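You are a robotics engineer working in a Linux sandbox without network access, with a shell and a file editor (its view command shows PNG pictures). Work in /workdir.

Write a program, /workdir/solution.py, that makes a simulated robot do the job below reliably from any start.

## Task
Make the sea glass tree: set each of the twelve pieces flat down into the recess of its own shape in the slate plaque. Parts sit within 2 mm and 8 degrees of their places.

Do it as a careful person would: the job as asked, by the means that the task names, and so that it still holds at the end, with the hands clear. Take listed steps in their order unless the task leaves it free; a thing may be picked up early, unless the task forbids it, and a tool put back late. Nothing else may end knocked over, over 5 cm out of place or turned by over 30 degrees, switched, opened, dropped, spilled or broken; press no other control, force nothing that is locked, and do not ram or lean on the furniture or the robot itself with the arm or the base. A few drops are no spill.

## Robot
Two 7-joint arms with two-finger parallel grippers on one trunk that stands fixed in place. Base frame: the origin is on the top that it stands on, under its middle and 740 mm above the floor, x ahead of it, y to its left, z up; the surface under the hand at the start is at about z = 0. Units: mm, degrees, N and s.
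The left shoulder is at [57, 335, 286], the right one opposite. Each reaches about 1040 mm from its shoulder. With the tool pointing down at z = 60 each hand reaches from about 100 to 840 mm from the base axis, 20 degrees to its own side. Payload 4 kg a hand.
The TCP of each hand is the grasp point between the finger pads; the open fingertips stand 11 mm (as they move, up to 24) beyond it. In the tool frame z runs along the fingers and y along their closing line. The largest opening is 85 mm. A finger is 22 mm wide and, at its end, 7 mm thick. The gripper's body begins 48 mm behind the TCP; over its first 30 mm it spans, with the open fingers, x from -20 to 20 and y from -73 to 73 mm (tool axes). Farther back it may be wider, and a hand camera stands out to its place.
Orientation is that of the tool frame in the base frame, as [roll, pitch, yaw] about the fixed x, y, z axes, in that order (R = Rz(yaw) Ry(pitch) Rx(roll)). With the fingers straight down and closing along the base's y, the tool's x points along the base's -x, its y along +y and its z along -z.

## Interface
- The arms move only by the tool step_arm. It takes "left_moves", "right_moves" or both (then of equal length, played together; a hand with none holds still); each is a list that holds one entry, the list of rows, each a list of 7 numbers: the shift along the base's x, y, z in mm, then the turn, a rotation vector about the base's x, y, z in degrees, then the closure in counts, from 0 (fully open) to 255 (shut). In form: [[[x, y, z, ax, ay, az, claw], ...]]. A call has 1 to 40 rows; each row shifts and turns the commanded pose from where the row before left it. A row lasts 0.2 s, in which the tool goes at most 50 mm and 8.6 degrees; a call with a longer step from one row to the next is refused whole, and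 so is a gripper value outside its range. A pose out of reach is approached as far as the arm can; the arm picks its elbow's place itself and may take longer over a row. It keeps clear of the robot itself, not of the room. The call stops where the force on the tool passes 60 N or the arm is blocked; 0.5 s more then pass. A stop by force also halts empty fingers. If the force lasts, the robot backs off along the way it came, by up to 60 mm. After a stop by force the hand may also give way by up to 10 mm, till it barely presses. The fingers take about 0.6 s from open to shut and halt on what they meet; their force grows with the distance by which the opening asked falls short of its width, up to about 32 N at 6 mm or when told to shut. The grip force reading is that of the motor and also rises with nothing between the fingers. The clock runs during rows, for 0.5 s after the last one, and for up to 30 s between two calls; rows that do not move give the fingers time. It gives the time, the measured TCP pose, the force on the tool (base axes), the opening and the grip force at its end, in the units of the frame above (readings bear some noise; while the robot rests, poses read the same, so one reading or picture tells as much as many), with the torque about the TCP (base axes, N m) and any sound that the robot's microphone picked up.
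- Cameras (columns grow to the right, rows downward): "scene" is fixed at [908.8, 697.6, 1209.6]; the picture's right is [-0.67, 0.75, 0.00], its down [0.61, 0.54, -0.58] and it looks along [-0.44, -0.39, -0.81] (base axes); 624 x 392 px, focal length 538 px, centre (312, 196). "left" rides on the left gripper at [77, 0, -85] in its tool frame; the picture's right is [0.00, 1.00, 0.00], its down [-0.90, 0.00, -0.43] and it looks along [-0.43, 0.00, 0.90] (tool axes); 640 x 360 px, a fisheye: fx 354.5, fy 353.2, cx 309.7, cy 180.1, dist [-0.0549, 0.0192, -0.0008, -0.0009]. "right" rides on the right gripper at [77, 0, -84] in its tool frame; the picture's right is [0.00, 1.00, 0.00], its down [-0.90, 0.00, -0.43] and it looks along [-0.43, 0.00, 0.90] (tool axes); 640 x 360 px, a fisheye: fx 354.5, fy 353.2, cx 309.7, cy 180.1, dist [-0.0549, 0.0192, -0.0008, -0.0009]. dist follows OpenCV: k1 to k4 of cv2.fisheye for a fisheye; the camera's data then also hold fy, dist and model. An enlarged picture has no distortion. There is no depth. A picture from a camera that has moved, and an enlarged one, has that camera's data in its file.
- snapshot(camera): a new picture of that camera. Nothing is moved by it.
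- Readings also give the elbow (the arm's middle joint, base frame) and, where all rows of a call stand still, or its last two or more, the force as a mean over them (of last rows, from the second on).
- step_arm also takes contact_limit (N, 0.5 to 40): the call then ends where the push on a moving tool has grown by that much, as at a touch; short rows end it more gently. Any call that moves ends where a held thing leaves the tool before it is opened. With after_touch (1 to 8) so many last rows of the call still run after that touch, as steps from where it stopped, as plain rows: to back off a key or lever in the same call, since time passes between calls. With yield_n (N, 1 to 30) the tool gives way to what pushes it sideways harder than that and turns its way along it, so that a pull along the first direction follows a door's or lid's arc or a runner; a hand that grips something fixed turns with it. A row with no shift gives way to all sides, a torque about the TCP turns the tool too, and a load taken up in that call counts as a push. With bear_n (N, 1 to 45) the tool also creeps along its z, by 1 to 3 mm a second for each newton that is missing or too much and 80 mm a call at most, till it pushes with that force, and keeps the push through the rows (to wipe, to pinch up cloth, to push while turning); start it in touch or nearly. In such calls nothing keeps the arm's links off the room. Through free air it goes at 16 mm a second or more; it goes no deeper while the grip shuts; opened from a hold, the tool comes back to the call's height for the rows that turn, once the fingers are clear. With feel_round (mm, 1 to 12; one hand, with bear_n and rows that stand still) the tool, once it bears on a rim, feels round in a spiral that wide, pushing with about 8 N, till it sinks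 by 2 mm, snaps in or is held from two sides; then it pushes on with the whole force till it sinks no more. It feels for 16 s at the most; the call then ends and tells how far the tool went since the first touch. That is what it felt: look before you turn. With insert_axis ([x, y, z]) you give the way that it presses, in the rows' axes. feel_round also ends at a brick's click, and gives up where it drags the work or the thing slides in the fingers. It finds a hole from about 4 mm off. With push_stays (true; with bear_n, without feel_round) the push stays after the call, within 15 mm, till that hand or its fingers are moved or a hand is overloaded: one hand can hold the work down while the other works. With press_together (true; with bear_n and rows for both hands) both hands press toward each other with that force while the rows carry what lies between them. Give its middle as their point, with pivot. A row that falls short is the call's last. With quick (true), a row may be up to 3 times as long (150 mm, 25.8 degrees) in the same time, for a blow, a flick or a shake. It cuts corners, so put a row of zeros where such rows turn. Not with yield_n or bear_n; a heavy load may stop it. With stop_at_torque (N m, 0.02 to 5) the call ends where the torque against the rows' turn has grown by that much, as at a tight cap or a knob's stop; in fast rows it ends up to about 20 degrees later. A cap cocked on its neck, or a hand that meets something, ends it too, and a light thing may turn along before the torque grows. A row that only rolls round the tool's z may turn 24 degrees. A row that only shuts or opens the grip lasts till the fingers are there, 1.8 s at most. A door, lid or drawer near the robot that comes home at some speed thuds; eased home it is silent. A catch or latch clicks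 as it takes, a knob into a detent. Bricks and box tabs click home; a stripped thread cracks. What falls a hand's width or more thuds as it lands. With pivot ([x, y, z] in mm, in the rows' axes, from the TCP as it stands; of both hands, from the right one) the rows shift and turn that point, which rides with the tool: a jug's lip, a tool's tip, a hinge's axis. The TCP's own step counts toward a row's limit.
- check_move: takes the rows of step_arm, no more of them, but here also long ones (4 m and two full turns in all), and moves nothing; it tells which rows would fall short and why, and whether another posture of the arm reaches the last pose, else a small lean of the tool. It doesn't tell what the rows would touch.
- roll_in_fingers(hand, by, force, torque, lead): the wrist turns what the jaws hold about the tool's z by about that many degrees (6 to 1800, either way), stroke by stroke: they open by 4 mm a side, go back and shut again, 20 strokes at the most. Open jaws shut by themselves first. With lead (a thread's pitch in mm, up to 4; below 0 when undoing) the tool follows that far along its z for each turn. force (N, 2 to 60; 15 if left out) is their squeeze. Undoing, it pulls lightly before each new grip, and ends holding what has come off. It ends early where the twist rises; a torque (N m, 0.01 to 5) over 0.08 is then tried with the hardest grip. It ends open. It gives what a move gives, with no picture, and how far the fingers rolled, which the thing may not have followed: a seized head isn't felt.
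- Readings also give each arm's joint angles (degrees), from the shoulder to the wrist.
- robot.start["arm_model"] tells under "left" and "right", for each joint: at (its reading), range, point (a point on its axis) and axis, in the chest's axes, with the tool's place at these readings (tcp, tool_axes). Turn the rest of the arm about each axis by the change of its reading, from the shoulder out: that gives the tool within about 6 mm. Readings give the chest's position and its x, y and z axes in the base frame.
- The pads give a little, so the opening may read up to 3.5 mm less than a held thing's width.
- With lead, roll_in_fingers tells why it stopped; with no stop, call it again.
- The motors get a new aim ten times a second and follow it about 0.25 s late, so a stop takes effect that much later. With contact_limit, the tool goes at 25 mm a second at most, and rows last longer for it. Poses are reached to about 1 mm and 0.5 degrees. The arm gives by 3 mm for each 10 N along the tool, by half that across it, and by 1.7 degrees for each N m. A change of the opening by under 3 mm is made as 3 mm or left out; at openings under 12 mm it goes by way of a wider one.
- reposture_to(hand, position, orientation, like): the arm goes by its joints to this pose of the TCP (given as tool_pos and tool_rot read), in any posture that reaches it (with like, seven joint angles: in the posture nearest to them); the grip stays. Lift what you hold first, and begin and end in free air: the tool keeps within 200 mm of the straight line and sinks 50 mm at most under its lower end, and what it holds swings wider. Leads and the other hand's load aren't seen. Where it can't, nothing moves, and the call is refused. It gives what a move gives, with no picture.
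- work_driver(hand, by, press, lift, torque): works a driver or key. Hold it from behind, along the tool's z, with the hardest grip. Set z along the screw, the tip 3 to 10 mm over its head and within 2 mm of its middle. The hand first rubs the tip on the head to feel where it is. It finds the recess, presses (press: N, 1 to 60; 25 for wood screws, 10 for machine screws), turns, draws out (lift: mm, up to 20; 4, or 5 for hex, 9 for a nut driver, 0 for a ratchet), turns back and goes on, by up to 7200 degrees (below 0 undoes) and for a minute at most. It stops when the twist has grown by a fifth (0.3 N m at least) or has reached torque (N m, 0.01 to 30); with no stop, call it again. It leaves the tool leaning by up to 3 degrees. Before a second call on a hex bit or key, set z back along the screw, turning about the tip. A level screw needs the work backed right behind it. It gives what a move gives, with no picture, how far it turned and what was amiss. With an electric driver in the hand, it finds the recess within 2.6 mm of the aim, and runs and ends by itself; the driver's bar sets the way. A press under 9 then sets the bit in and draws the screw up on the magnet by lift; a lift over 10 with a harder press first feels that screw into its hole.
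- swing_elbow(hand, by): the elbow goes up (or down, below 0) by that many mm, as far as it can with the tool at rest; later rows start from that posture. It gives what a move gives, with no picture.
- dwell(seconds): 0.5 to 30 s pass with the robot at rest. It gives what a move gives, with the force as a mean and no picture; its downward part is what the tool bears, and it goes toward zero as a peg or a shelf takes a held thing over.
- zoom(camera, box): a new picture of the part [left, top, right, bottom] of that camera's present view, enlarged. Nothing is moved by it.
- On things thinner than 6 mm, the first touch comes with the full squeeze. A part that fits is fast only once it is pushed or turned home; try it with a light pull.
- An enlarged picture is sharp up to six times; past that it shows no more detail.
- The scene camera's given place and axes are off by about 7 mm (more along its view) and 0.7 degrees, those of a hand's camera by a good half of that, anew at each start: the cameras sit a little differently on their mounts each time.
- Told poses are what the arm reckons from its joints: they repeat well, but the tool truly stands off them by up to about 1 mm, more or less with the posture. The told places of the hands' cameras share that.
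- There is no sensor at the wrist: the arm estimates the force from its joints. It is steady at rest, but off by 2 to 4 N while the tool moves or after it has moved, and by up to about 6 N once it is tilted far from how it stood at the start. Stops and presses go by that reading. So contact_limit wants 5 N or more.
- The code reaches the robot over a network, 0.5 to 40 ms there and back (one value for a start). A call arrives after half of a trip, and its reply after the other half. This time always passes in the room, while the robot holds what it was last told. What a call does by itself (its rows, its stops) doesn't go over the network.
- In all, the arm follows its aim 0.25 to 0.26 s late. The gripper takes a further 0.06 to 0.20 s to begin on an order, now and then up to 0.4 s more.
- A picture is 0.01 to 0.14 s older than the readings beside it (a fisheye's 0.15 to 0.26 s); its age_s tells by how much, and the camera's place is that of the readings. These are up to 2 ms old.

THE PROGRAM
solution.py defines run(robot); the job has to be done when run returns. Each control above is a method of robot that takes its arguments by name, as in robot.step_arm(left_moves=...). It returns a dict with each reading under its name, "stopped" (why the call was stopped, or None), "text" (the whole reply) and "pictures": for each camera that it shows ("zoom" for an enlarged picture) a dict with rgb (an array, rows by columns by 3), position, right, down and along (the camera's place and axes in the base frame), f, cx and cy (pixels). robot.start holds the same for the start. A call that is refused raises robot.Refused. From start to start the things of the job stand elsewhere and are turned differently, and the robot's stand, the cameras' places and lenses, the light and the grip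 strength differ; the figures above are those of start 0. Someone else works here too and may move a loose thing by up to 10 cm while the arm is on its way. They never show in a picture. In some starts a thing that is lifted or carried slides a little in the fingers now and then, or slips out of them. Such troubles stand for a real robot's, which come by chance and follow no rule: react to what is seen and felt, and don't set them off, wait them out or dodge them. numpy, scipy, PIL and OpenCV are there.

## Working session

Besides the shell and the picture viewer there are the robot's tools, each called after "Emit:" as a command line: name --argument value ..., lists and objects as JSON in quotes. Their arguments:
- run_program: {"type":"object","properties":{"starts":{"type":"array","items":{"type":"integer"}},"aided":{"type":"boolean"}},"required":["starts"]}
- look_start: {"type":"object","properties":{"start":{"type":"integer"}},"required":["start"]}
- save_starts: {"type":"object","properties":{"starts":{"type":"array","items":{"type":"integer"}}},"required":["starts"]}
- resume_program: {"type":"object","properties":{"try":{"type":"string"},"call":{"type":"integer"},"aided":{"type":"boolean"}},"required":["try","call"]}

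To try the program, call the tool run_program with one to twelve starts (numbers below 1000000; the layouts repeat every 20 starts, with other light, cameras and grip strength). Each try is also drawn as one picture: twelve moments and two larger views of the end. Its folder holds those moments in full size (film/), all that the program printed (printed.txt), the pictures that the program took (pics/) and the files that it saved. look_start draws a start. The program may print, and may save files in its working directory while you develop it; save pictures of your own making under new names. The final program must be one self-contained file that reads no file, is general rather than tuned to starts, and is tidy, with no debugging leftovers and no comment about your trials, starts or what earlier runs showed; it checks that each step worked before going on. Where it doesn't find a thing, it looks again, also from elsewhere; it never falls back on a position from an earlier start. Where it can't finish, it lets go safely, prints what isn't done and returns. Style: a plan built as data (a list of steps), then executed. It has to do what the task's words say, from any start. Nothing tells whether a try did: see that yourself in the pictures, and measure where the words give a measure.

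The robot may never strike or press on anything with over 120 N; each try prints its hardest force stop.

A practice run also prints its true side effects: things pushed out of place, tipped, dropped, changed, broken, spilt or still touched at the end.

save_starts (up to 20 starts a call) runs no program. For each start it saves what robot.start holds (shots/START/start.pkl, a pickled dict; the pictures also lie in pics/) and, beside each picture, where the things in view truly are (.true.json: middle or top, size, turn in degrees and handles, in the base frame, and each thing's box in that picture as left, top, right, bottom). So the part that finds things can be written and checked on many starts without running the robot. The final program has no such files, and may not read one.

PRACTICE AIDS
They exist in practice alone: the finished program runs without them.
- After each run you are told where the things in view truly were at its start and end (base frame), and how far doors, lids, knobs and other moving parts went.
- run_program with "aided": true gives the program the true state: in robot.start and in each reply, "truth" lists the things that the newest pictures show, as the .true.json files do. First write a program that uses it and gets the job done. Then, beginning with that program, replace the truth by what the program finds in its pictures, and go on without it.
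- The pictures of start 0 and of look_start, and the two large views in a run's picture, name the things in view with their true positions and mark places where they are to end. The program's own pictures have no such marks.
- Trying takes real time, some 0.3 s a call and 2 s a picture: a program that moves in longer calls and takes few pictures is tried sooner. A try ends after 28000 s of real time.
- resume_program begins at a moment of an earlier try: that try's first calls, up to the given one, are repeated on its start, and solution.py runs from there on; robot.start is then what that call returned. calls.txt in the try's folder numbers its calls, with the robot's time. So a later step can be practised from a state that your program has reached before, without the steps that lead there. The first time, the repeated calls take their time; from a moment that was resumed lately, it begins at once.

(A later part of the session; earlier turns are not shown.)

```bash
cd /workdir/runs/004_start0; ls . pics film; cut -c1-900 printed.txt | grep -v "^left_\|^chest" | grep -v "^truth" | head -70; cat calls.txt | cut -c1-200
```

```text
.:
calls.txt
film
film.png
log.pkl
pics
printed.txt
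solution.py

film:
00_0s.png
01_0s.png
02_0s.png
03_0s.png
04_0s.png
05_0s.png
06_4s.png
07_4s.png
08_4s.png
09_4s.png
10_4s.png
11_4s.png

pics:
000_left.json
000_left.png
000_right.json
000_right.png
000_scene.json
000_scene.png
002_right.json
002_right.png
003_zoom.json
003_zoom.png
004_zoom.json
004_zoom.png
005_zoom.json
005_zoom.png
011_right.json
011_right.png
012_zoom.json
012_zoom.png
/workdir/runs/004_start0 ['.link', 'solution.py', 'printed.txt', 'pics'] True 2 3.13.15 (main, Aug  5 2026, 12:25:43) [GCC 15.3.0]
['Refused', 'start']
[{'name': 'slate plaque', 'centre': [315.0, 115.0, 8.0], 'size': [236.0, 284.0, 16.0], 'yaw': 90.0, 'tilt': 0, 'foot_top_z': [0.0, 16.0]}, {'name': 'sea glass piece', 'centre': [398.0, -151.0, 25.0], 'size': [33.0, 35.0, 13.0], 'yaw': 152.0, 'tilt': 0, 'foot_top_z': [18.0, 31.0]}]
go 0.6371185779571533 [] None [348.2, 115.7, 220.0] [179.9, -25.2, -179.9] [348.1 115.  220.2]
t: 1.4
right_tool_pos: [348.2, 115.7, 220.0]
right_tool_rot: [179.9, -25.2, -179.9]
right_contact_force: [1.5, -1.0, 0.1]
right_wrist_torque: [-0.02, 0.33, 0.03]
right_gripper_width: 85.1
right_grasp_force: 0.1
right_joint angles: [44.3, 47.0, -5.3, 56.7, -14.7, 93.4, 132.9]
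right_elbow: [283.9, -119.2, 573.1]
right joints allow a turn about the tool's z of: [330.0, -80.0]
snap 0.9320576190948486 {'right': {'position': array([312.9, 114.9, 329.5]), 'right': array([-8.e-04,  1.e+00, -1.e-04]), 'down': array([1.0e+00, 9.0e-04, 4.9e-03]), 'along': array([ 4.9e-03, -1.0e-04, -1.0e+00]), 'f': 354.5, 'cx': 309.7, 'cy': 180.1, 'fy': 353.2, 'dist': array([-0.0549,  0.0192, -0.0008, -0.0009]), 'model': 'fisheye', 'age_s': 0.246, 'rgb': (360, 640, 3)}}
taken
dict_keys(['stopped', 'text', 'taken', 'truth', 'pictures'])
snap 0.5769751071929932 {'zoom': {'position': array([312.9, 114.9, 329.3]), 'right': array([-8.e-04,  1.e+00, -2.e-04]), 'down': array([1.0e+00, 9.0e-04, 4.9e-03]), 'along': array([ 4.9e-03, -2.0e-04, -1.0e+00]), 'f': 511.3, 'cx': 319.2, 'cy': 320.0, 'age_s': 0.243, 'rgb': (640, 640, 3)}}
1.44 times; it has an f, cx and cy of its own
snap 0.5302691459655762 {'zoom': {'position': array([312.9, 114.8, 329.3]), 'right': array([-7.e-04,  1.e+00, -2.e-04]), 'down': array([1.0e+00, 8.0e-04, 4.9e-03]), 'along': array([ 4.9e-03, -2.0e-04, -1.0e+00]), 'f': 1380.1, 'cx': 318.6, 'cy': 340.8, 'age_s': 0.24, 'rgb': (640, 640, 3)}}
snap 0.5586147308349609 {'zoom': {'position': array([312.9, 114.7, 329.2]), 'right': array([-6.e-04,  1.e+00, -1.e-04]), 'down': array([1.e+00, 7.e-04, 5.e-03]), 'along': array([ 5.e-03, -1.e-04, -1.e+00]), 'f': 195.2, 'cx': 296.0, 'cy': 320.0, 'age_s': 0.247, 'rgb': (640, 640, 3)}}
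{'stopped': None, 'text': 'right hand would fall short: row 2 (row 2: joint 4, 6 at its end (1 is at the shoulder); short by 747.0 mm and 0.0 degrees; no clear posture reaches the last pose from here)', 'right hand would fall short': 'row 2 (row 2: joint 4, 6 at its end (1 is at the shoulder); short by 747.0 mm and 0.0 degrees; no clear posture reaches the last pose from here)', 'truth': [{'name': 'slate plaque', 'centre': [315.0, 115.0, 8.0], 'size': [236.0, 284.0, 16.0], 'yaw': 90.0, 'tilt': 0, 'foot_top_z': [0.0, 16.0]}, {'name': 'sea glass piece', 'centre': [398.0, -151.0, 25.0], 'size': [33.0, 35.0, 13.0], 'yaw': 152.0, 'tilt': 0, 'foot_top_z': [18.0, 31.0]}, {'name': 'sea glass piece', 'centre': [477.0, -161.0, 15.0], 'size': [41.0, 32.0, 13.0], 'yaw': 60.0, 'tilt': 90, 'foot_top_z': [-1.0, 32.0]}, {'name': 'sea glass piece', 'centre': [337.0, 363.0, 25.0], 'size': [34.0, 29.0, 13.
{'stopped': None, 'text': 'right hand would fall short: row 2, 3 (row 2: joint 6, 7 at its end (1 is at the shoulder); short by 2.0 mm and 78.0 degrees; another posture of the arm reaches the last pose)', 'right hand would fall short': 'row 2, 3 (row 2: joint 6, 7 at its end (1 is at the shoulder); short by 2.0 mm and 78.0 degrees; another posture of the arm reaches the last pose)', 'truth': [{'name': 'slate plaque', 'centre': [315.0, 115.0, 8.0], 'size': [236.0, 284.0, 16.0], 'yaw': 90.0, 'tilt': 0, 'foot_top_z': [0.0, 16.0]}, {'name': 'sea glass piece', 'centre': [398.0, -151.0, 25.0], 'size': [33.0, 35.0, 13.0], 'yaw': 152.0, 'tilt': 0, 'foot_top_z': [18.0, 31.0]}, {'name': 'sea glass piece', 'centre': [477.0, -161.0, 15.0], 'size': [41.0, 32.0, 13.0], 'yaw': 60.0, 'tilt': 90, 'foot_top_z': [-1.0, 32.0]}, {'name': 'sea glass piece', 'centre': [337.0, 363.0, 25.0], 'size': [34.0, 29.0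,
{'stopped': None, 'text': 'right hand would fall short: row 2 (row 2: joint 4 at its end (1 is at the shoulder); short by 90.0 mm and 0.0 degrees; no clear posture reaches the last pose from here; it does with the tool turned by [0.0, 30.0, 0.0] degrees about the base axes)', 'right hand would fall short': 'row 2 (row 2: joint 4 at its end (1 is at the shoulder); short by 90.0 mm and 0.0 degrees; no clear posture reaches the last pose from here; it does with the tool turned by [0.0, 30.0, 0.0] degrees about the base axes)', 'truth': [{'name': 'slate plaque', 'centre': [315.0, 115.0, 8.0], 'size': [236.0, 284.0, 16.0], 'yaw': 90.0, 'tilt': 0, 'foot_top_z': [0.0, 16.0]}, {'name': 'sea glass piece', 'centre': [398.0, -151.0, 25.0], 'size': [33.0, 35.0, 13.0], 'yaw': 152.0, 'tilt': 0, 'foot_top_z': [18.0, 31.0]}, {'name': 'sea glass piece', 'centre': [477.0, -161.0, 15.0], 'size': [41.0, 32.
{'stopped': None, 'text': 'every row is in reach', 'every row is in reach': '', 'truth': [{'name': 'slate plaque', 'centre': [315.0, 115.0, 8.0], 'size': [236.0, 284.0, 16.0], 'yaw': 90.0, 'tilt': 0, 'foot_top_z': [0.0, 16.0]}, {'name': 'sea glass piece', 'centre': [398.0, -151.0, 25.0], 'size': [33.0, 35.0, 13.0], 'yaw': 152.0, 'tilt': 0, 'foot_top_z': [18.0, 31.0]}, {'name': 'sea glass piece', 'centre': [477.0, -161.0, 15.0], 'size': [41.0, 32.0, 13.0], 'yaw': 60.0, 'tilt': 90, 'foot_top_z': [-1.0, 32.0]}, {'name': 'sea glass piece', 'centre': [337.0, 363.0, 25.0], 'size': [34.0, 29.0, 13.0], 'yaw': 68.0, 'tilt': 0, 'foot_top_z': [18.0, 31.0]}, {'name': 'sea glass piece', 'centre': [208.0, -151.0, 25.0], 'size': [41.0, 25.0, 13.0], 'yaw': 147.0, 'tilt': 0, 'foot_top_z': [18.0, 31.0]}, {'name': 'sea glass piece', 'centre': [214.0, 291.0, 25.0], 'size': [37.0, 32.0, 13.0], 'yaw': 116.0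, 
go 0.9322457313537598 [] None [345.6, 255.1, 157.2] [179.9, -25.6, 179.9] [345.1 340.  120.2]
snap 0.7197422981262207 {'right': {'position': array([311.2, 254.6, 266.8]), 'right': array([1.8e-03, 1.0e+00, 3.0e-04]), 'down': array([ 1.    , -0.0018, -0.0027]), 'along': array([-2.7e-03,  3.0e-04, -1.0e+00]), 'f': 354.5, 'cx': 309.7, 'cy': 180.1, 'fy': 353.2, 'dist': array([-0.0549,  0.0192, -0.0008, -0.0009]), 'model': 'fisheye', 'age_s': 0.226, 'rgb': (360, 640, 3)}}
snap 0.509331464767456 {'zoom': {'position': array([311.3, 254.5, 266.8]), 'right': array([1.8e-03, 1.0e+00, 3.0e-04]), 'down': array([ 1.    , -0.0018, -0.0027]), 'along': array([-2.7e-03,  3.0e-04, -1.0e+00]), 'f': 1853.1, 'cx': 264.0, 'cy': 320.2, 'age_s': 0.256, 'rgb': (640, 640, 3)}}
1 1.4 s step_arm
2 1.4 s snapshot
3 1.4 s zoom
4 1.4 s zoom
5 1.5 s zoom
6 1.5 s check_move
7 1.5 s check_move
8 1.5 s check_move
9 1.6 s check_move
10 3.5 s step_arm
11 3.5 s snapshot
12 3.6 s zoom
```

```bash
cd /workdir/runs/004_start0; python3 -c "
from PIL import Image
W=Image.new('RGB',(1280,1280))
for i,n in enumerate(['003_zoom','004_zoom','005_zoom','012_zoom']):
    W.paste(Image.open(f'pics/{n}.png'),(640*(i%2),640*(i//2)))
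W.save('/workdir/pics/a.png')
"
```

```text
(no output)
```

View /workdir/pics/a.png

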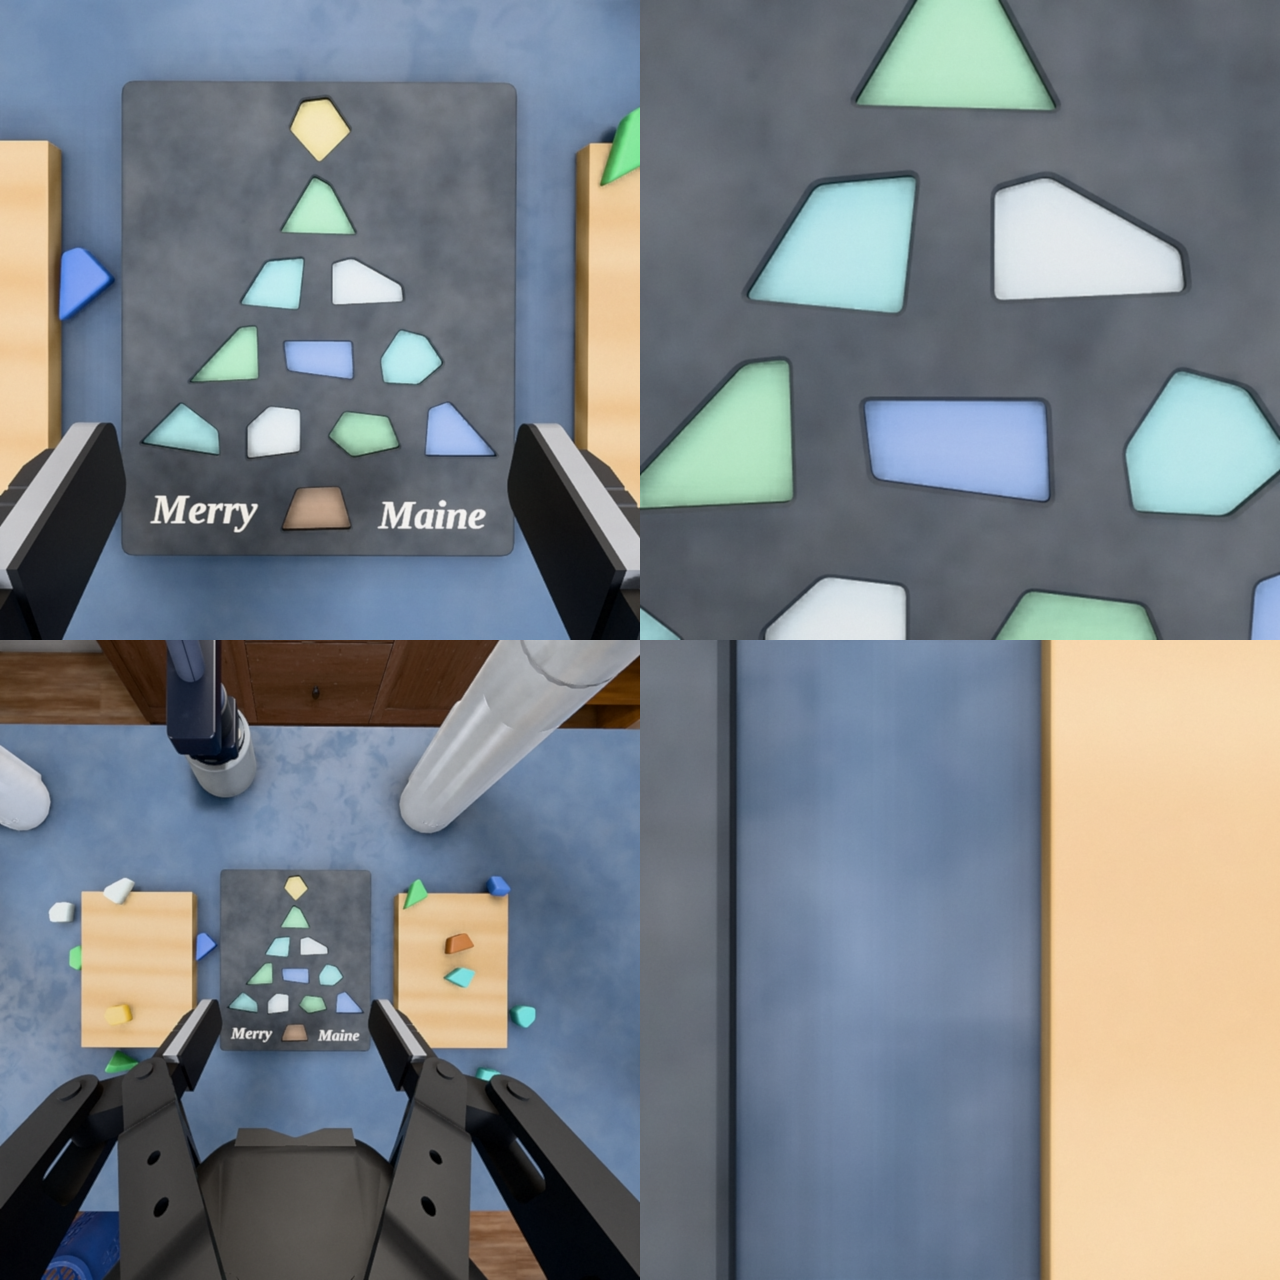

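```bash
cd /workdir; python3 - <<'E'
import pickle, numpy as np
from scipy.spatial.transform import Rotation as Ro
np.set_printoptions(precision=3,suppress=True,linewidth=150)
for s in (0,1):
  d=pickle.load(open(f'shots/{s}/start.pkl','rb'))
  for h in ('left','right'):
    m=d['arm_model'][h]
    R=np.eye(3);t=np.zeros(3)
    print(h)
    for q,p,a in zip(m['at'],m['point'],m['axis']):
        p=np.array(p);a=np.array(a)
        print('  ',R@p+t+d['chest position'],R@a)
        Q=Ro.from_rotvec(-a/np.linalg.norm(a)*q,degrees=True).as_matrix()
        t=t+R@(p-Q@p);R=R@Q
    print('  tcp',R@m['tcp']+t+d['chest position'],(R@np.array(m['tool_axes']).T).T.ravel())
E
```

```text
left
   [ 60.  330.  157.5] [ 0.  0. -1.]
   [ 59.978 335.42  285.8  ] [-0.  1.  0.]
   [ 60.007 341.737 496.225] [0. 0. 1.]
   [ 60.053 335.379 706.588] [-0.  1.  0.]
   [ 60.019 328.987 914.986] [ 0. -0.  1.]
   [  60.022  328.835 1020.935] [-0.  1. -0.]
   [  60.069  328.69  1188.434] [ 0. -0.  1.]
  tcp [  60.053  328.699 1330.435] [-1. -0.  0.  0. -1. -0.  0. -0.  1.]
right
   [  60.  -330.   157.5] [0. 0. 1.]
   [  59.978 -335.341  285.8  ] [0. 1. 0.]
   [  59.987 -341.763  496.21 ] [ 0. -0. -1.]
   [  59.91  -335.362  706.632] [0. 1. 0.]
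   [  59.893 -328.938  915.097] [ 0.  0. -1.]
   [  59.9   -328.891 1021.017] [ 0.  1. -0.]
   [  59.905 -328.677 1188.518] [ 0. -0. -1.]
  tcp [  59.906 -328.728 1330.519] [-1.  0. -0. -0. -1.  0. -0.  0.  1.]
left
   [ 59.9 330.  157.4] [ 0.  0. -1.]
   [ 59.903 335.423 285.7  ] [0. 1. 0.]
   [ 59.905 341.771 496.12 ] [-0.  0.  1.]
   [ 59.947 335.353 706.487] [-0.  1. -0.]
   [ 59.987 328.992 914.863] [-0.  0.  1.]
   [  59.885  328.834 1020.795] [-0.  1. -0.]
   [  59.918  328.676 1188.295] [0. 0. 1.]
  tcp [  59.99   328.718 1330.295] [-1. -0.  0.  0. -1.  0.  0.  0.  1.]
right
   [  59.9 -330.   157.4] [0. 0. 1.]
   [  59.932 -335.401  285.7  ] [-0.  1.  0.]
   [  59.896 -341.713  496.134] [ 0.  0. -1.]
   [  59.809 -335.378  706.504] [0. 1. 0.]
   [  59.783 -328.993  914.987] [ 0.  0. -1.]
   [  59.861 -328.806 1020.906] [0. 1. 0.]
   [  59.802 -328.641 1188.306] [ 0.  0. -1.]
  tcp [  59.805 -328.612 1330.406] [-1.  0. -0. -0. -1. -0. -0. -0.  1.]
```

```bash
mkdir -p /workdir/dev; cd /workdir; cat > dev/base.py <<'E'
import time, pickle
import numpy as np, cv2
from scipy.spatial.transform import Rotation as Ro
np.set_printoptions(precision=2,suppress=True,linewidth=170)
DOWN=np.diag([-1.,1,-1])
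def rot(ax,deg): return Ro.from_euler(ax,deg,degrees=True).as_matrix()
def unit(v): return v/np.linalg.norm(v,axis=-1,keepdims=True)
UP,FORE,HAND=420.8,314.3,309.5
LIM=np.array([[-175,175],[-126,126],[-175,175],[2,145],[-175,175],[-117,117],[-175,175.]])
def ik(side,p,R,sw):
    sg=1 if side=='left' else -1
    S=np.array([60,330*sg,285.8]); W=p-HAND*R[:,2]
    d=W-S; L=np.linalg.norm(d); u=d/L
    c=(UP**2+L**2-FORE**2)/(2*UP*L)
    if abs(c)>1: return None
    v=unit(np.array([0,0,1.])-u[2]*u); w=np.cross(u,v)
    E=S+UP*(c*u+np.sqrt(1-c*c)*(np.cos(np.radians(sw))*v+np.sin(np.radians(sw))*w))
    a=(E-S)/UP; b=(W-E)/FORE
    q1=np.degrees(np.arctan2(a[1],a[0])); q2=np.degrees(np.arccos(a[2]))
    R2=rot('z',q1)@rot('y',q2); bl=R2.T@b
    q3=np.degrees(np.arctan2(bl[1],bl[0])); q4=np.degrees(np.arccos(bl[2]))
    M=(R2@rot('z',q3)@rot('y',q4)).T@R@np.diag([-1,-1,1.])
    q5,q6,q7=Ro.from_matrix(M).as_euler('ZYZ',degrees=True)
    return np.array([-sg*q1,q2,sg*q3,q4,sg*q5,q6,sg*q7])
def margin(side,p,R):
    best=(-99,None)
    for sw in range(-60,61,15):
        q=ik(side,p,R,sw)
        if q is None: continue
        m=np.minimum(q-LIM[:,0],LIM[:,1]-q); m[3]=min(m[3],q[3]-15)
        m=min(m.min(),20)-abs(sw)*0.1
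        if m>best[0]: best=(m,q)
    return best
class Bot:
    def __init__(s,robot):
        s.rb=robot; s.r=robot.start; s.log=[]; s.claw={'left':0,'right':0}; s.truth0=robot.start.get('truth')
    def pose(s,h): return np.array(s.r[h+'_tool_pos']), Ro.from_euler('xyz',s.r[h+'_tool_rot'],degrees=True).as_matrix()
    def rows(s,h,p,R,step=40,still=0):
        p0,R0=s.pose(h)
        d=np.array(p)-p0; w=Ro.from_matrix(R@R0.T).as_rotvec(degrees=True)
        n=int(max(np.linalg.norm(d)/step,np.linalg.norm(w)/8))+1
        return [[float(v) for v in r] for r in [[*(d/n),*(w/n),s.claw[h]]]*n+[[0]*6+[s.claw[h]]]*still]
    def step(s,h,rows,**k):
        s.r=s.rb.step_arm(**{h+'_moves':[rows]},**k); return s.r
    def go(s,h,p,R,step=40,still=2,**k):
        return s.step(h,s.rows(h,p,R,step,still),**k)
    def check(s,h,p,R):
        return s.rb.check_move(**{h+'_moves':[s.rows(h,p,R)]})['text']
    def travel(s,h,p,R):
        t=s.check(h,p,R)
        if 'every row' in t: s.go(h,p,R); return True
        m,q=margin(h,p,R)
        try:
            s.r=s.rb.reposture_to(hand=h,position=[float(v) for v in p],orientation=[float(v) for v in Ro.from_matrix(R).as_euler('xyz',degrees=True)],**({} if q is None else dict(like=[float(v) for v in q])))
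            s.go(h,p,R); return True
        except s.rb.Refused as e:
            print('refused',str(e)[:150]); return False
    def grip(s,h,c,n=5):
        s.claw[h]=c; return s.step(h,[[0]*6+[c]]*n)
    def zoom(s,h,box,**tag):
        r=s.rb.zoom(camera=h,box=[float(b) for b in box]); z=dict(r['pictures']['zoom']); z.update(tag,hand=h,box=box)
        if h!='scene': z.update(tool=s.pose(h),width=s.r[h+'_gripper_width'],q=s.r[h+'_joint angles'])
        z['truth']=r.get('truth')
        s.log.append(z); return z
    def cam(s,h):
        p,R=s.pose(h); return p+R@[77.5,0,-84.3], R@np.array([[0,1,0],[-.9025,0,-.4307],[-.4307,0,.9025]]).T
    def pix(s,h,X):
        c,R=s.cam(h); v=R.T@(np.array(X)-c); r=np.hypot(v[0],v[1]); th=np.arctan2(r,v[2])
        td=th*(1-.0549*th**2+.0192*th**4-.0008*th**6-.0009*th**8)
        return np.array([309.7+354.5*td*v[0]/r,180.1+353.2*td*v[1]/r]),np.linalg.norm(v)
    def zoom_at(s,h,X,size,**tag):
        u,d=s.pix(h,X); a=size/2/d*354
        return s.zoom(h,[u[0]-a,u[1]-a,u[0]+a,u[1]+a],**tag)
    def save(s,n='log.pkl'):
        for z in s.log:
            if z['rgb'].ndim==3: z['rgb']=cv2.imencode('.png',z['rgb'])[1].ravel()
        pickle.dump(s.log,open(n,'wb'))
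def load(n):
    L=pickle.load(open(n,'rb'))
    for z in L: z['rgb']=cv2.imdecode(z['rgb'],1)
    return L
def montage(ims,n,cols=4,size=480):
    rows=(len(ims)+cols-1)//cols; W=np.zeros((rows*size,cols*size,3),np.uint8)
    for i,im in enumerate(ims):
        if im.ndim==2: im=np.dstack([im]*3)
        W[i//cols*size:(i//cols+1)*size,i%cols*size:(i%cols+1)*size]=cv2.resize(im,(size,size),interpolation=cv2.INTER_AREA)
    cv2.imwrite('/workdir/pics/'+n+'.png',W[...,::-1])
E
cat > solution.py <<'E'
import sys; sys.path.insert(0,'/workdir/dev')
from base import *
def run(robot):
    b=Bot(robot)
    h='right'
    P=np.array([560,-100,80.])
    b.go(h,P,DOWN,still=0); print(*b.pose(h)[:1],b.r[h+'_tool_rot'],b.r[h+'_joint angles'],margin(h,P,DOWN))
    for i in range(3):
        b.step(h,[[0]*7]); print('still',b.r[h+'_tool_pos'],b.r[h+'_tool_rot'])
    for i in range(3):
        b.go(h,P,DOWN); print('corr',b.r[h+'_tool_pos'],b.r[h+'_tool_rot'])
    for d in (.3,.3,.3,-.3,-.3,-.3,1,-1):
        b.step(h,[[d,0,0,0,0,0,0]]+[[0]*7]*2); print('small',d,b.r[h+'_tool_pos'],b.r[h+'_tool_rot'])
    for c in (0,50,100,130,160,190,220,255):
        b.go(h,[560,-100,32],DOWN); b.grip(h,c)
        w=b.r[h+'_gripper_width']; f0=b.r[h+'_contact_force']
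        b.go(h,[560,-100,5],DOWN,step=1,still=0,contact_limit=6)
        print(c,w,f0,b.r[h+'_tool_pos'],b.r[h+'_contact_force'],b.r['stopped'])
        b.step(h,[[0]*6+[c]]*3); print('    ',b.r[h+'_tool_pos'],b.r[h+'_contact_force'])
    b.go(h,[450,0,250],DOWN); b.grip(h,0)
    RB=np.array([[0,0,1],[1,0,0],[0,1,0.]]).T
    RL=np.array([[0,0,1],[-1,0,0],[0,-1,0.]]).T
    print(margin('right',np.array([450,0,250.]),RB),margin('left',np.array([450,250,250.]),RL))
    Rl=rot('x',25.5)@RL
    for R,nm in ((DOWN,'side'),(rot('z',90)@DOWN,'front')):
        b.travel(h,np.array([450,-50,250.]),R)
        print(b.travel('left',np.array([450,330,290.])-Rl@[77,0,-85],Rl),b.r['left_joint angles'])
        for c in (0,160):
            b.grip(h,c); b.zoom_at('left',[450,-50,350],330,other=b.pose(h),ow=b.r[h+'_gripper_width']); b.zoom_at('left',[450,-50,275],150,other=b.pose(h),ow=b.r[h+'_gripper_width'])
    b.save()
E
```

```text
(no output)
```

Emit:
run_program --starts '[0]'

```text
start 0: the program crashed; ended at 101 s after 56 calls; force stops 0; side effects: none; picture: runs/005_start0/film.png
truly, at the start (base frame, mm): slate plaque middle [315.0, 115.0, 8.0], turned 90.0 degrees; sea glass piece middle [398.0, -151.0, 25.0], turned 152.0 degrees; sea glass piece middle [477.0, -161.0, 15.0], turned 60.0 degrees; sea glass piece middle [337.0, 363.0, 25.0], turned 68.0 degrees; sea glass piece middle [208.0, -151.0, 25.0], turned 147.0 degrees; sea glass piece middle [214.0, 291.0, 25.0], turned 116.0 degrees; sea glass piece middle [197.0, 428.0, 16.0], turned -16.0 degrees; sea glass piece middle [401.0, 482.0, 7.0], turned 138.0 degrees; sea glass piece middle [502.0, 424.0, 7.0], turned 118.0 degrees; sea glass piece middle [240.0, -257.0, 7.0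], turned 1.0 degrees; sea glass piece middle [312.0, -229.0, 7.0], turned -175.0 degrees; sea glass piece middle [292.0, -35.0, 7.0], turned -50.0 degrees; sea glass piece middle [288.0, 361.0, 25.0], turned 106.0 degrees; first glass board middle [330.0, -130.0, 9.0], turned 90.0 degrees; second glass board middle [330.0, 360.0, 9.0], turned 90.0 degrees
truly, at the end (base frame, mm): slate plaque middle [315.0, 115.0, 8.0], turned 90.0 degrees; sea glass piece middle [398.0, -151.0, 25.0], turned 152.0 degrees; sea glass piece middle [477.0, -161.0, 15.0], turned 60.0 degrees; sea glass piece middle [337.0, 363.0, 25.0], turned 68.0 degrees; sea glass piece middle [208.0, -151.0, 25.0], turned 147.0 degrees; sea glass piece middle [214.0, 291.0, 25.0], turned 116.0 degrees; sea glass piece middle [197.0, 428.0, 16.0], turned -16.0 degrees; sea glass piece middle [401.0, 482.0, 7.0], turned 138.0 degrees; sea glass piece middle [502.0, 424.0, 7.0], turned 118.0 degrees; sea glass piece middle [240.0, -257.0, 7.0], turned 1.0 degrees; sea glass piece middle [312.0, -229.0, 7.0], turned -175.0 degrees; sea glass piece middle [292.0, -35.0, 7.0], turned -50.0 degrees; sea glass piece middle [288.0, 361.0, 25.0], turned 106.0 degrees; second glass board middle [330.0, 360.0, 9.0], turned 90.0 degrees; first glass board middle [330.0, -130.0, 9.0], turned 90.0 degrees
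     [559.4, -100.3, 22.7] [0.6, -0.4, 0.6]
160 32.5 [0.9, 0.6, -1.3] [560.0, -100.0, 23.9] [1.0, -0.5, -0.4] stopped in row 12 (right hand): the force on the tool changed by as much as was asked; the commanded pose now lies on the row's line, as far along as the tool got
     [560.1, -100.0, 23.9] [1.0, -0.4, -0.7]
190 21.3 [0.6, -1.1, -0.8] [559.9, -99.3, 24.7] [0.9, -0.2, -0.4] stopped in row 12 (right hand): the force on the tool changed by as much as was asked; the commanded pose now lies on the row's line, as far along as the tool got
     [560.0, -99.3, 24.7] [1.1, 0.0, -0.8]
220 11.2 [1.4, 0.0, -0.3] [560.0, -100.3, 24.9] [1.2, -0.5, 1.0] stopped in row 11 (right hand): the force on the tool changed by as much as was asked; the commanded pose now lies on the row's line, as far along as the tool got
     [560.2, -100.3, 24.9] [1.3, -0.5, 0.8]
255 0.0 [1.2, -0.3, -0.1] [560.1, -100.1, 24.3] [0.9, -0.3, -0.2] stopped in row 12 (right hand): the force on the tool changed by as much as was asked; the commanded pose now lies on the row's line, as far along as the tool got
     [560.1, -100.1, 24.3] [1.1, -0.3, -0.3]
(np.float64(12.471668503062517), array([-37.03,  73.15, -64.3 , 117.48, -66.93,  33.18, 156.53])) (18.5, array([-42.77,  54.24, -18.54, 105.3 , -55.3 ,  89.56, 153.68]))
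True [-31.6, 44.5, -0.6, 104.7, -50.8, 82.3, 153.6]
Traceback (most recent call last):
  File "solution.py", line 29, in run
    b.grip(h,c); b.zoom_at('left',[450,-50,350],330,other=b.pose(h),ow=b.r[h+'_gripper_width']); b.zoom_at('left',[450,-50,275],150,other=b.pose(h),ow=b.r[h+'_gripper_width'])
                 ~~~~~~~~~^^^^^^^^^^^^^^^^^^^^^^^^^^^^^^^^^^^^^^^^^^^^^^^^^^^^^^^^^^^^^^^^^^^^^
  File "/workdir/dev/base.py", line 73, in zoom_at
    return s.zoom(h,[u[0]-a,u[1]-a,u[0]+a,u[1]+a],**tag)
           ~~~~~~^^^^^^^^^^^^^^^^^^^^^^^^^^^^^^^^^^^^^^^
  File "/workdir/dev/base.py", line 61, in zoom
    r=s.rb.zoom(camera=h,box=[float(b) for b in box]); z=dict(r['pictures']['zoom']); z.update(tag,hand=h,box=box)
Refused: -328.18932412215815 is not a number from 0 to 360
```

```bash
cd /workdir; head -27 runs/005_start0/printed.txt | cut -c1-130
```

```text
[560.8 -99.5  79.6] [179.8, -0.1, -180.0] [25.1, 45.7, 1.1, 81.6, -1.3, 52.7, 156.5] (np.float64(19.702430227771316), array([ 24.7
still [560.3, -99.7, 79.8] [179.9, 0.1, -180.0]
still [560.4, -99.7, 80.0] [179.9, 0.1, -180.0]
still [560.3, -99.7, 79.9] [179.9, 0.0, -180.0]
corr [559.5, -100.3, 79.8] [179.9, 0.1, -180.0]
corr [560.5, -99.7, 81.0] [179.9, 0.0, -180.0]
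corr [559.9, -100.0, 79.5] [-179.8, -0.3, 180.0]
small 0.3 [559.9, -100.1, 79.6] [-179.8, -0.3, 180.0]
small 0.3 [559.8, -100.1, 79.5] [-179.8, -0.3, 180.0]
small 0.3 [561.4, -100.3, 79.3] [-179.8, -0.3, 180.0]
small -0.3 [560.5, -100.2, 79.3] [-179.8, -0.3, 180.0]
small -0.3 [560.5, -100.3, 79.2] [-179.8, -0.3, 180.0]
small -0.3 [560.5, -100.3, 79.2] [-179.8, -0.3, 180.0]
small 1 [560.5, -100.2, 79.2] [-179.8, -0.3, 180.0]
small -1 [560.5, -100.2, 79.2] [-179.8, -0.3, 180.0]
0 85.1 [0.2, 0.1, -1.7] [559.6, -99.6, 11.5] [0.2, -0.8, 0.0] stopped in row 25 (right hand): the force on the tool changed by as 
     [559.6, -99.6, 11.5] [0.4, -0.8, -0.4]
50 68.3 [-1.1, 0.4, -0.2] [559.9, -100.5, 17.3] [-0.5, -0.3, -0.4] stopped in row 20 (right hand): the force on the tool changed b
     [559.9, -100.4, 17.3] [-0.4, -0.3, -0.5]
100 52.4 [0.3, 0.5, -0.8] [560.3, -100.1, 21.0] [1.4, 1.2, -0.5] stopped in row 16 (right hand): the force on the tool changed by 
     [560.4, -100.0, 21.0] [1.7, 1.1, -0.6]
130 42.3 [-0.1, 1.2, -1.0] [559.2, -100.4, 22.7] [0.4, -0.4, 1.0] stopped in row 13 (right hand): the force on the tool changed by
     [559.4, -100.3, 22.7] [0.6, -0.4, 0.6]
160 32.5 [0.9, 0.6, -1.3] [560.0, -100.0, 23.9] [1.0, -0.5, -0.4] stopped in row 12 (right hand): the force on the tool changed by
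     [560.1, -100.0, 23.9] [1.0, -0.4, -0.7]
190 21.3 [0.6, -1.1, -0.8] [559.9, -99.3, 24.7] [0.9, -0.2, -0.4] stopped in row 12 (right hand): the force on the tool changed by
     [560.0, -99.3, 24.7] [1.1, 0.0, -0.8]
```

```bash
cd /workdir; python3 - <<'E'
s=open('dev/base.py').read()
s=s.replace("s.truth0=robot.start.get('truth')","s.truth0=robot.start.get('truth'); s.cmd={h:s.pose(h) for h in s.claw}")
s=s.replace("        p0,R0=s.pose(h)\n        d=","        p0,R0=s.cmd[h]\n        d=")
s=s.replace("        return s.step(h,s.rows(h,p,R,step,still),**k)","""        s.step(h,s.rows(h,p,R,step,still),**k); s.cmd[h]=(np.array(p,float),R)
        if s.r['stopped'] or np.linalg.norm(s.pose(h)[0]-p)>3: s.cmd[h]=s.pose(h)
        return s.r""")
s=s.replace("            s.go(h,p,R); return True\n        except","            s.cmd[h]=(np.array(p,float),R); s.go(h,p,R); return True\n        except")
s=s.replace("a=size/2/d*354\n","a=min(size/2/d*354,180); u=np.clip(u,a,np.array([640,360])-a)\n")
open('dev/base.py','w').write(s)
E
cat > solution.py <<'E'
import sys; sys.path.insert(0,'/workdir/dev')
from base import *
def run(robot):
    b=Bot(robot)
    h='right'
    RB=np.array([[0,0,1],[1,0,0],[0,1,0.]]).T
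    RL=np.array([[0,0,1],[-1,0,0],[0,-1,0.]]).T
    Rl=rot('x',-25.5)@RL
    b.travel('left',np.array([450,400,330.])-Rl@[77,0,-85],Rl)
    for R,nm in ((DOWN,'side'),(rot('z',90)@DOWN,'front')):
        b.travel(h,np.array([450,-50,300.]),R)
        for c in (0,160):
            b.grip(h,c); b.zoom_at('left',[450,-50,400],330,other=b.pose(h),ow=b.r[h+'_gripper_width']); b.zoom_at('left',[450,-50,335],160,other=b.pose(h),ow=b.r[h+'_gripper_width'])
    b.grip('left',160)
    for roll in (90,45):
        RL2=rot('y',roll)@RL
        print(b.travel(h,np.array([450,-100,250.]),RB),b.travel('left',np.array([450,100,250.]),RL2))
        b.go(h,np.array([450,-20,250.]),RB)
        for y in (60,40,30,25,20,15,10,0):
            print(roll,y+20,b.check('left',np.array([450,y,250.]),RL2)[:230])
    b.save()
E
```

```text
(no output)
```

Emit:
run_program --starts '[0]'

```text
start 0: the program ran to its end; ended at 62 s after 48 calls; force stops 0; side effects: none; picture: runs/006_start0/film.png
truly, at the start (base frame, mm): slate plaque middle [315.0, 115.0, 8.0], turned 90.0 degrees; sea glass piece middle [398.0, -151.0, 25.0], turned 152.0 degrees; sea glass piece middle [477.0, -161.0, 15.0], turned 60.0 degrees; sea glass piece middle [337.0, 363.0, 25.0], turned 68.0 degrees; sea glass piece middle [208.0, -151.0, 25.0], turned 147.0 degrees; sea glass piece middle [214.0, 291.0, 25.0], turned 116.0 degrees; sea glass piece middle [197.0, 428.0, 16.0], turned -16.0 degrees; sea glass piece middle [401.0, 482.0, 7.0], turned 138.0 degrees; sea glass piece middle [502.0, 424.0, 7.0], turned 118.0 degrees; sea glass piece middle [240.0, -257.0, 7.0], turned 1.0 degrees; sea glass piece middle [312.0, -229.0, 7.0], turned -175.0 degrees; sea glass piece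 middle [292.0, -35.0, 7.0], turned -50.0 degrees; sea glass piece middle [288.0, 361.0, 25.0], turned 106.0 degrees; first glass board middle [330.0, -130.0, 9.0], turned 90.0 degrees; second glass board middle [330.0, 360.0, 9.0], turned 90.0 degrees
truly, at the end (base frame, mm): slate plaque middle [315.0, 115.0, 8.0], turned 90.0 degrees; sea glass piece middle [398.0, -151.0, 25.0], turned 152.0 degrees; sea glass piece middle [477.0, -161.0, 15.0], turned 60.0 degrees; sea glass piece middle [337.0, 363.0, 25.0], turned 68.0 degrees; sea glass piece middle [208.0, -151.0, 25.0], turned 147.0 degrees; sea glass piece middle [214.0, 291.0, 25.0], turned 116.0 degrees; sea glass piece middle [197.0, 428.0, 16.0], turned -16.0 degrees; sea glass piece middle [401.0, 482.0, 7.0], turned 138.0 degrees; sea glass piece middle [502.0, 424.0, 7.0], turned 118.0 degrees; sea glass piece middle [240.0, -257.0, 7.0], turned 1.0 degrees; sea glass piece middle [292.0, -35.0, 7.0], turned -50.0 degrees; sea glass piece middle [288.0, 361.0, 25.0], turned 106.0 degrees; first glass board middle [330.0, -130.0, 9.0], turned 90.0 degrees; second glass board middle [330.0, 360.0, 9.0], turned 90.0 degrees
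refused it found no way there; nothing moved
True True
90 80 every row is in reach
90 60 every row is in reach
90 50 every row is in reach
90 45 every row is in reach
90 40 every row is in reach
90 35 every row is in reach
90 30 every row is in reach
90 20 every row is in reach
True True
45 80 every row is in reach
45 60 every row is in reach
45 50 every row is in reach
45 45 every row is in reach
45 40 every row is in reach
45 35 every row is in reach
45 30 every row is in reach
45 20 every row is in reach
```

```bash
cd /workdir; python3 -c "
import sys; sys.path.insert(0,'dev')
from base import *
L=load('runs/006_start0/log.pkl')
for z in L[::2]: print(z['tool'][0],z['other'][0],z['ow'],z['q'])
montage([z['rgb'] for z in L],'a',4,320)
RL=np.array([[0,0,1],[-1,0,0],[0,-1,0.]]).T
Rl=rot('x',-25.5)@RL
print(margin('left',np.array([450,400,330.])-Rl@[77,0,-85],Rl))
"; cat runs/006_start0/calls.txt | head -8
```

```text
[420.7 647.7 304.1] [450.1 -50.3 300.6] 85.1 [-29.6, 24.3, 18.7, 76.8, -7.7, 80.1, -131.9]
[420.7 647.7 304.1] [450.1 -50.3 300.6] 31.6 [-29.6, 24.3, 18.7, 76.8, -7.7, 80.1, -131.9]
[420.6 647.8 304.1] [449.8 -49.3 299.8] 84.8 [-29.6, 24.3, 18.7, 76.8, -7.7, 80.1, -131.8]
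[420.6 647.8 304.1] [449.8 -49.3 299.8] 31.1 [-29.6, 24.3, 18.7, 76.8, -7.7, 80.1, -131.8]
(15.5, array([-59.93,  75.57, -44.87, 101.23, -48.77,  89.18, 143.76]))
1 0.0 s check_move
2 0.1 s check_move
3 1.8 s step_arm
4 3.3 s step_arm
5 3.3 s zoom
6 3.4 s zoom
7 5.5 s step_arm
8 5.5 s zoom
```

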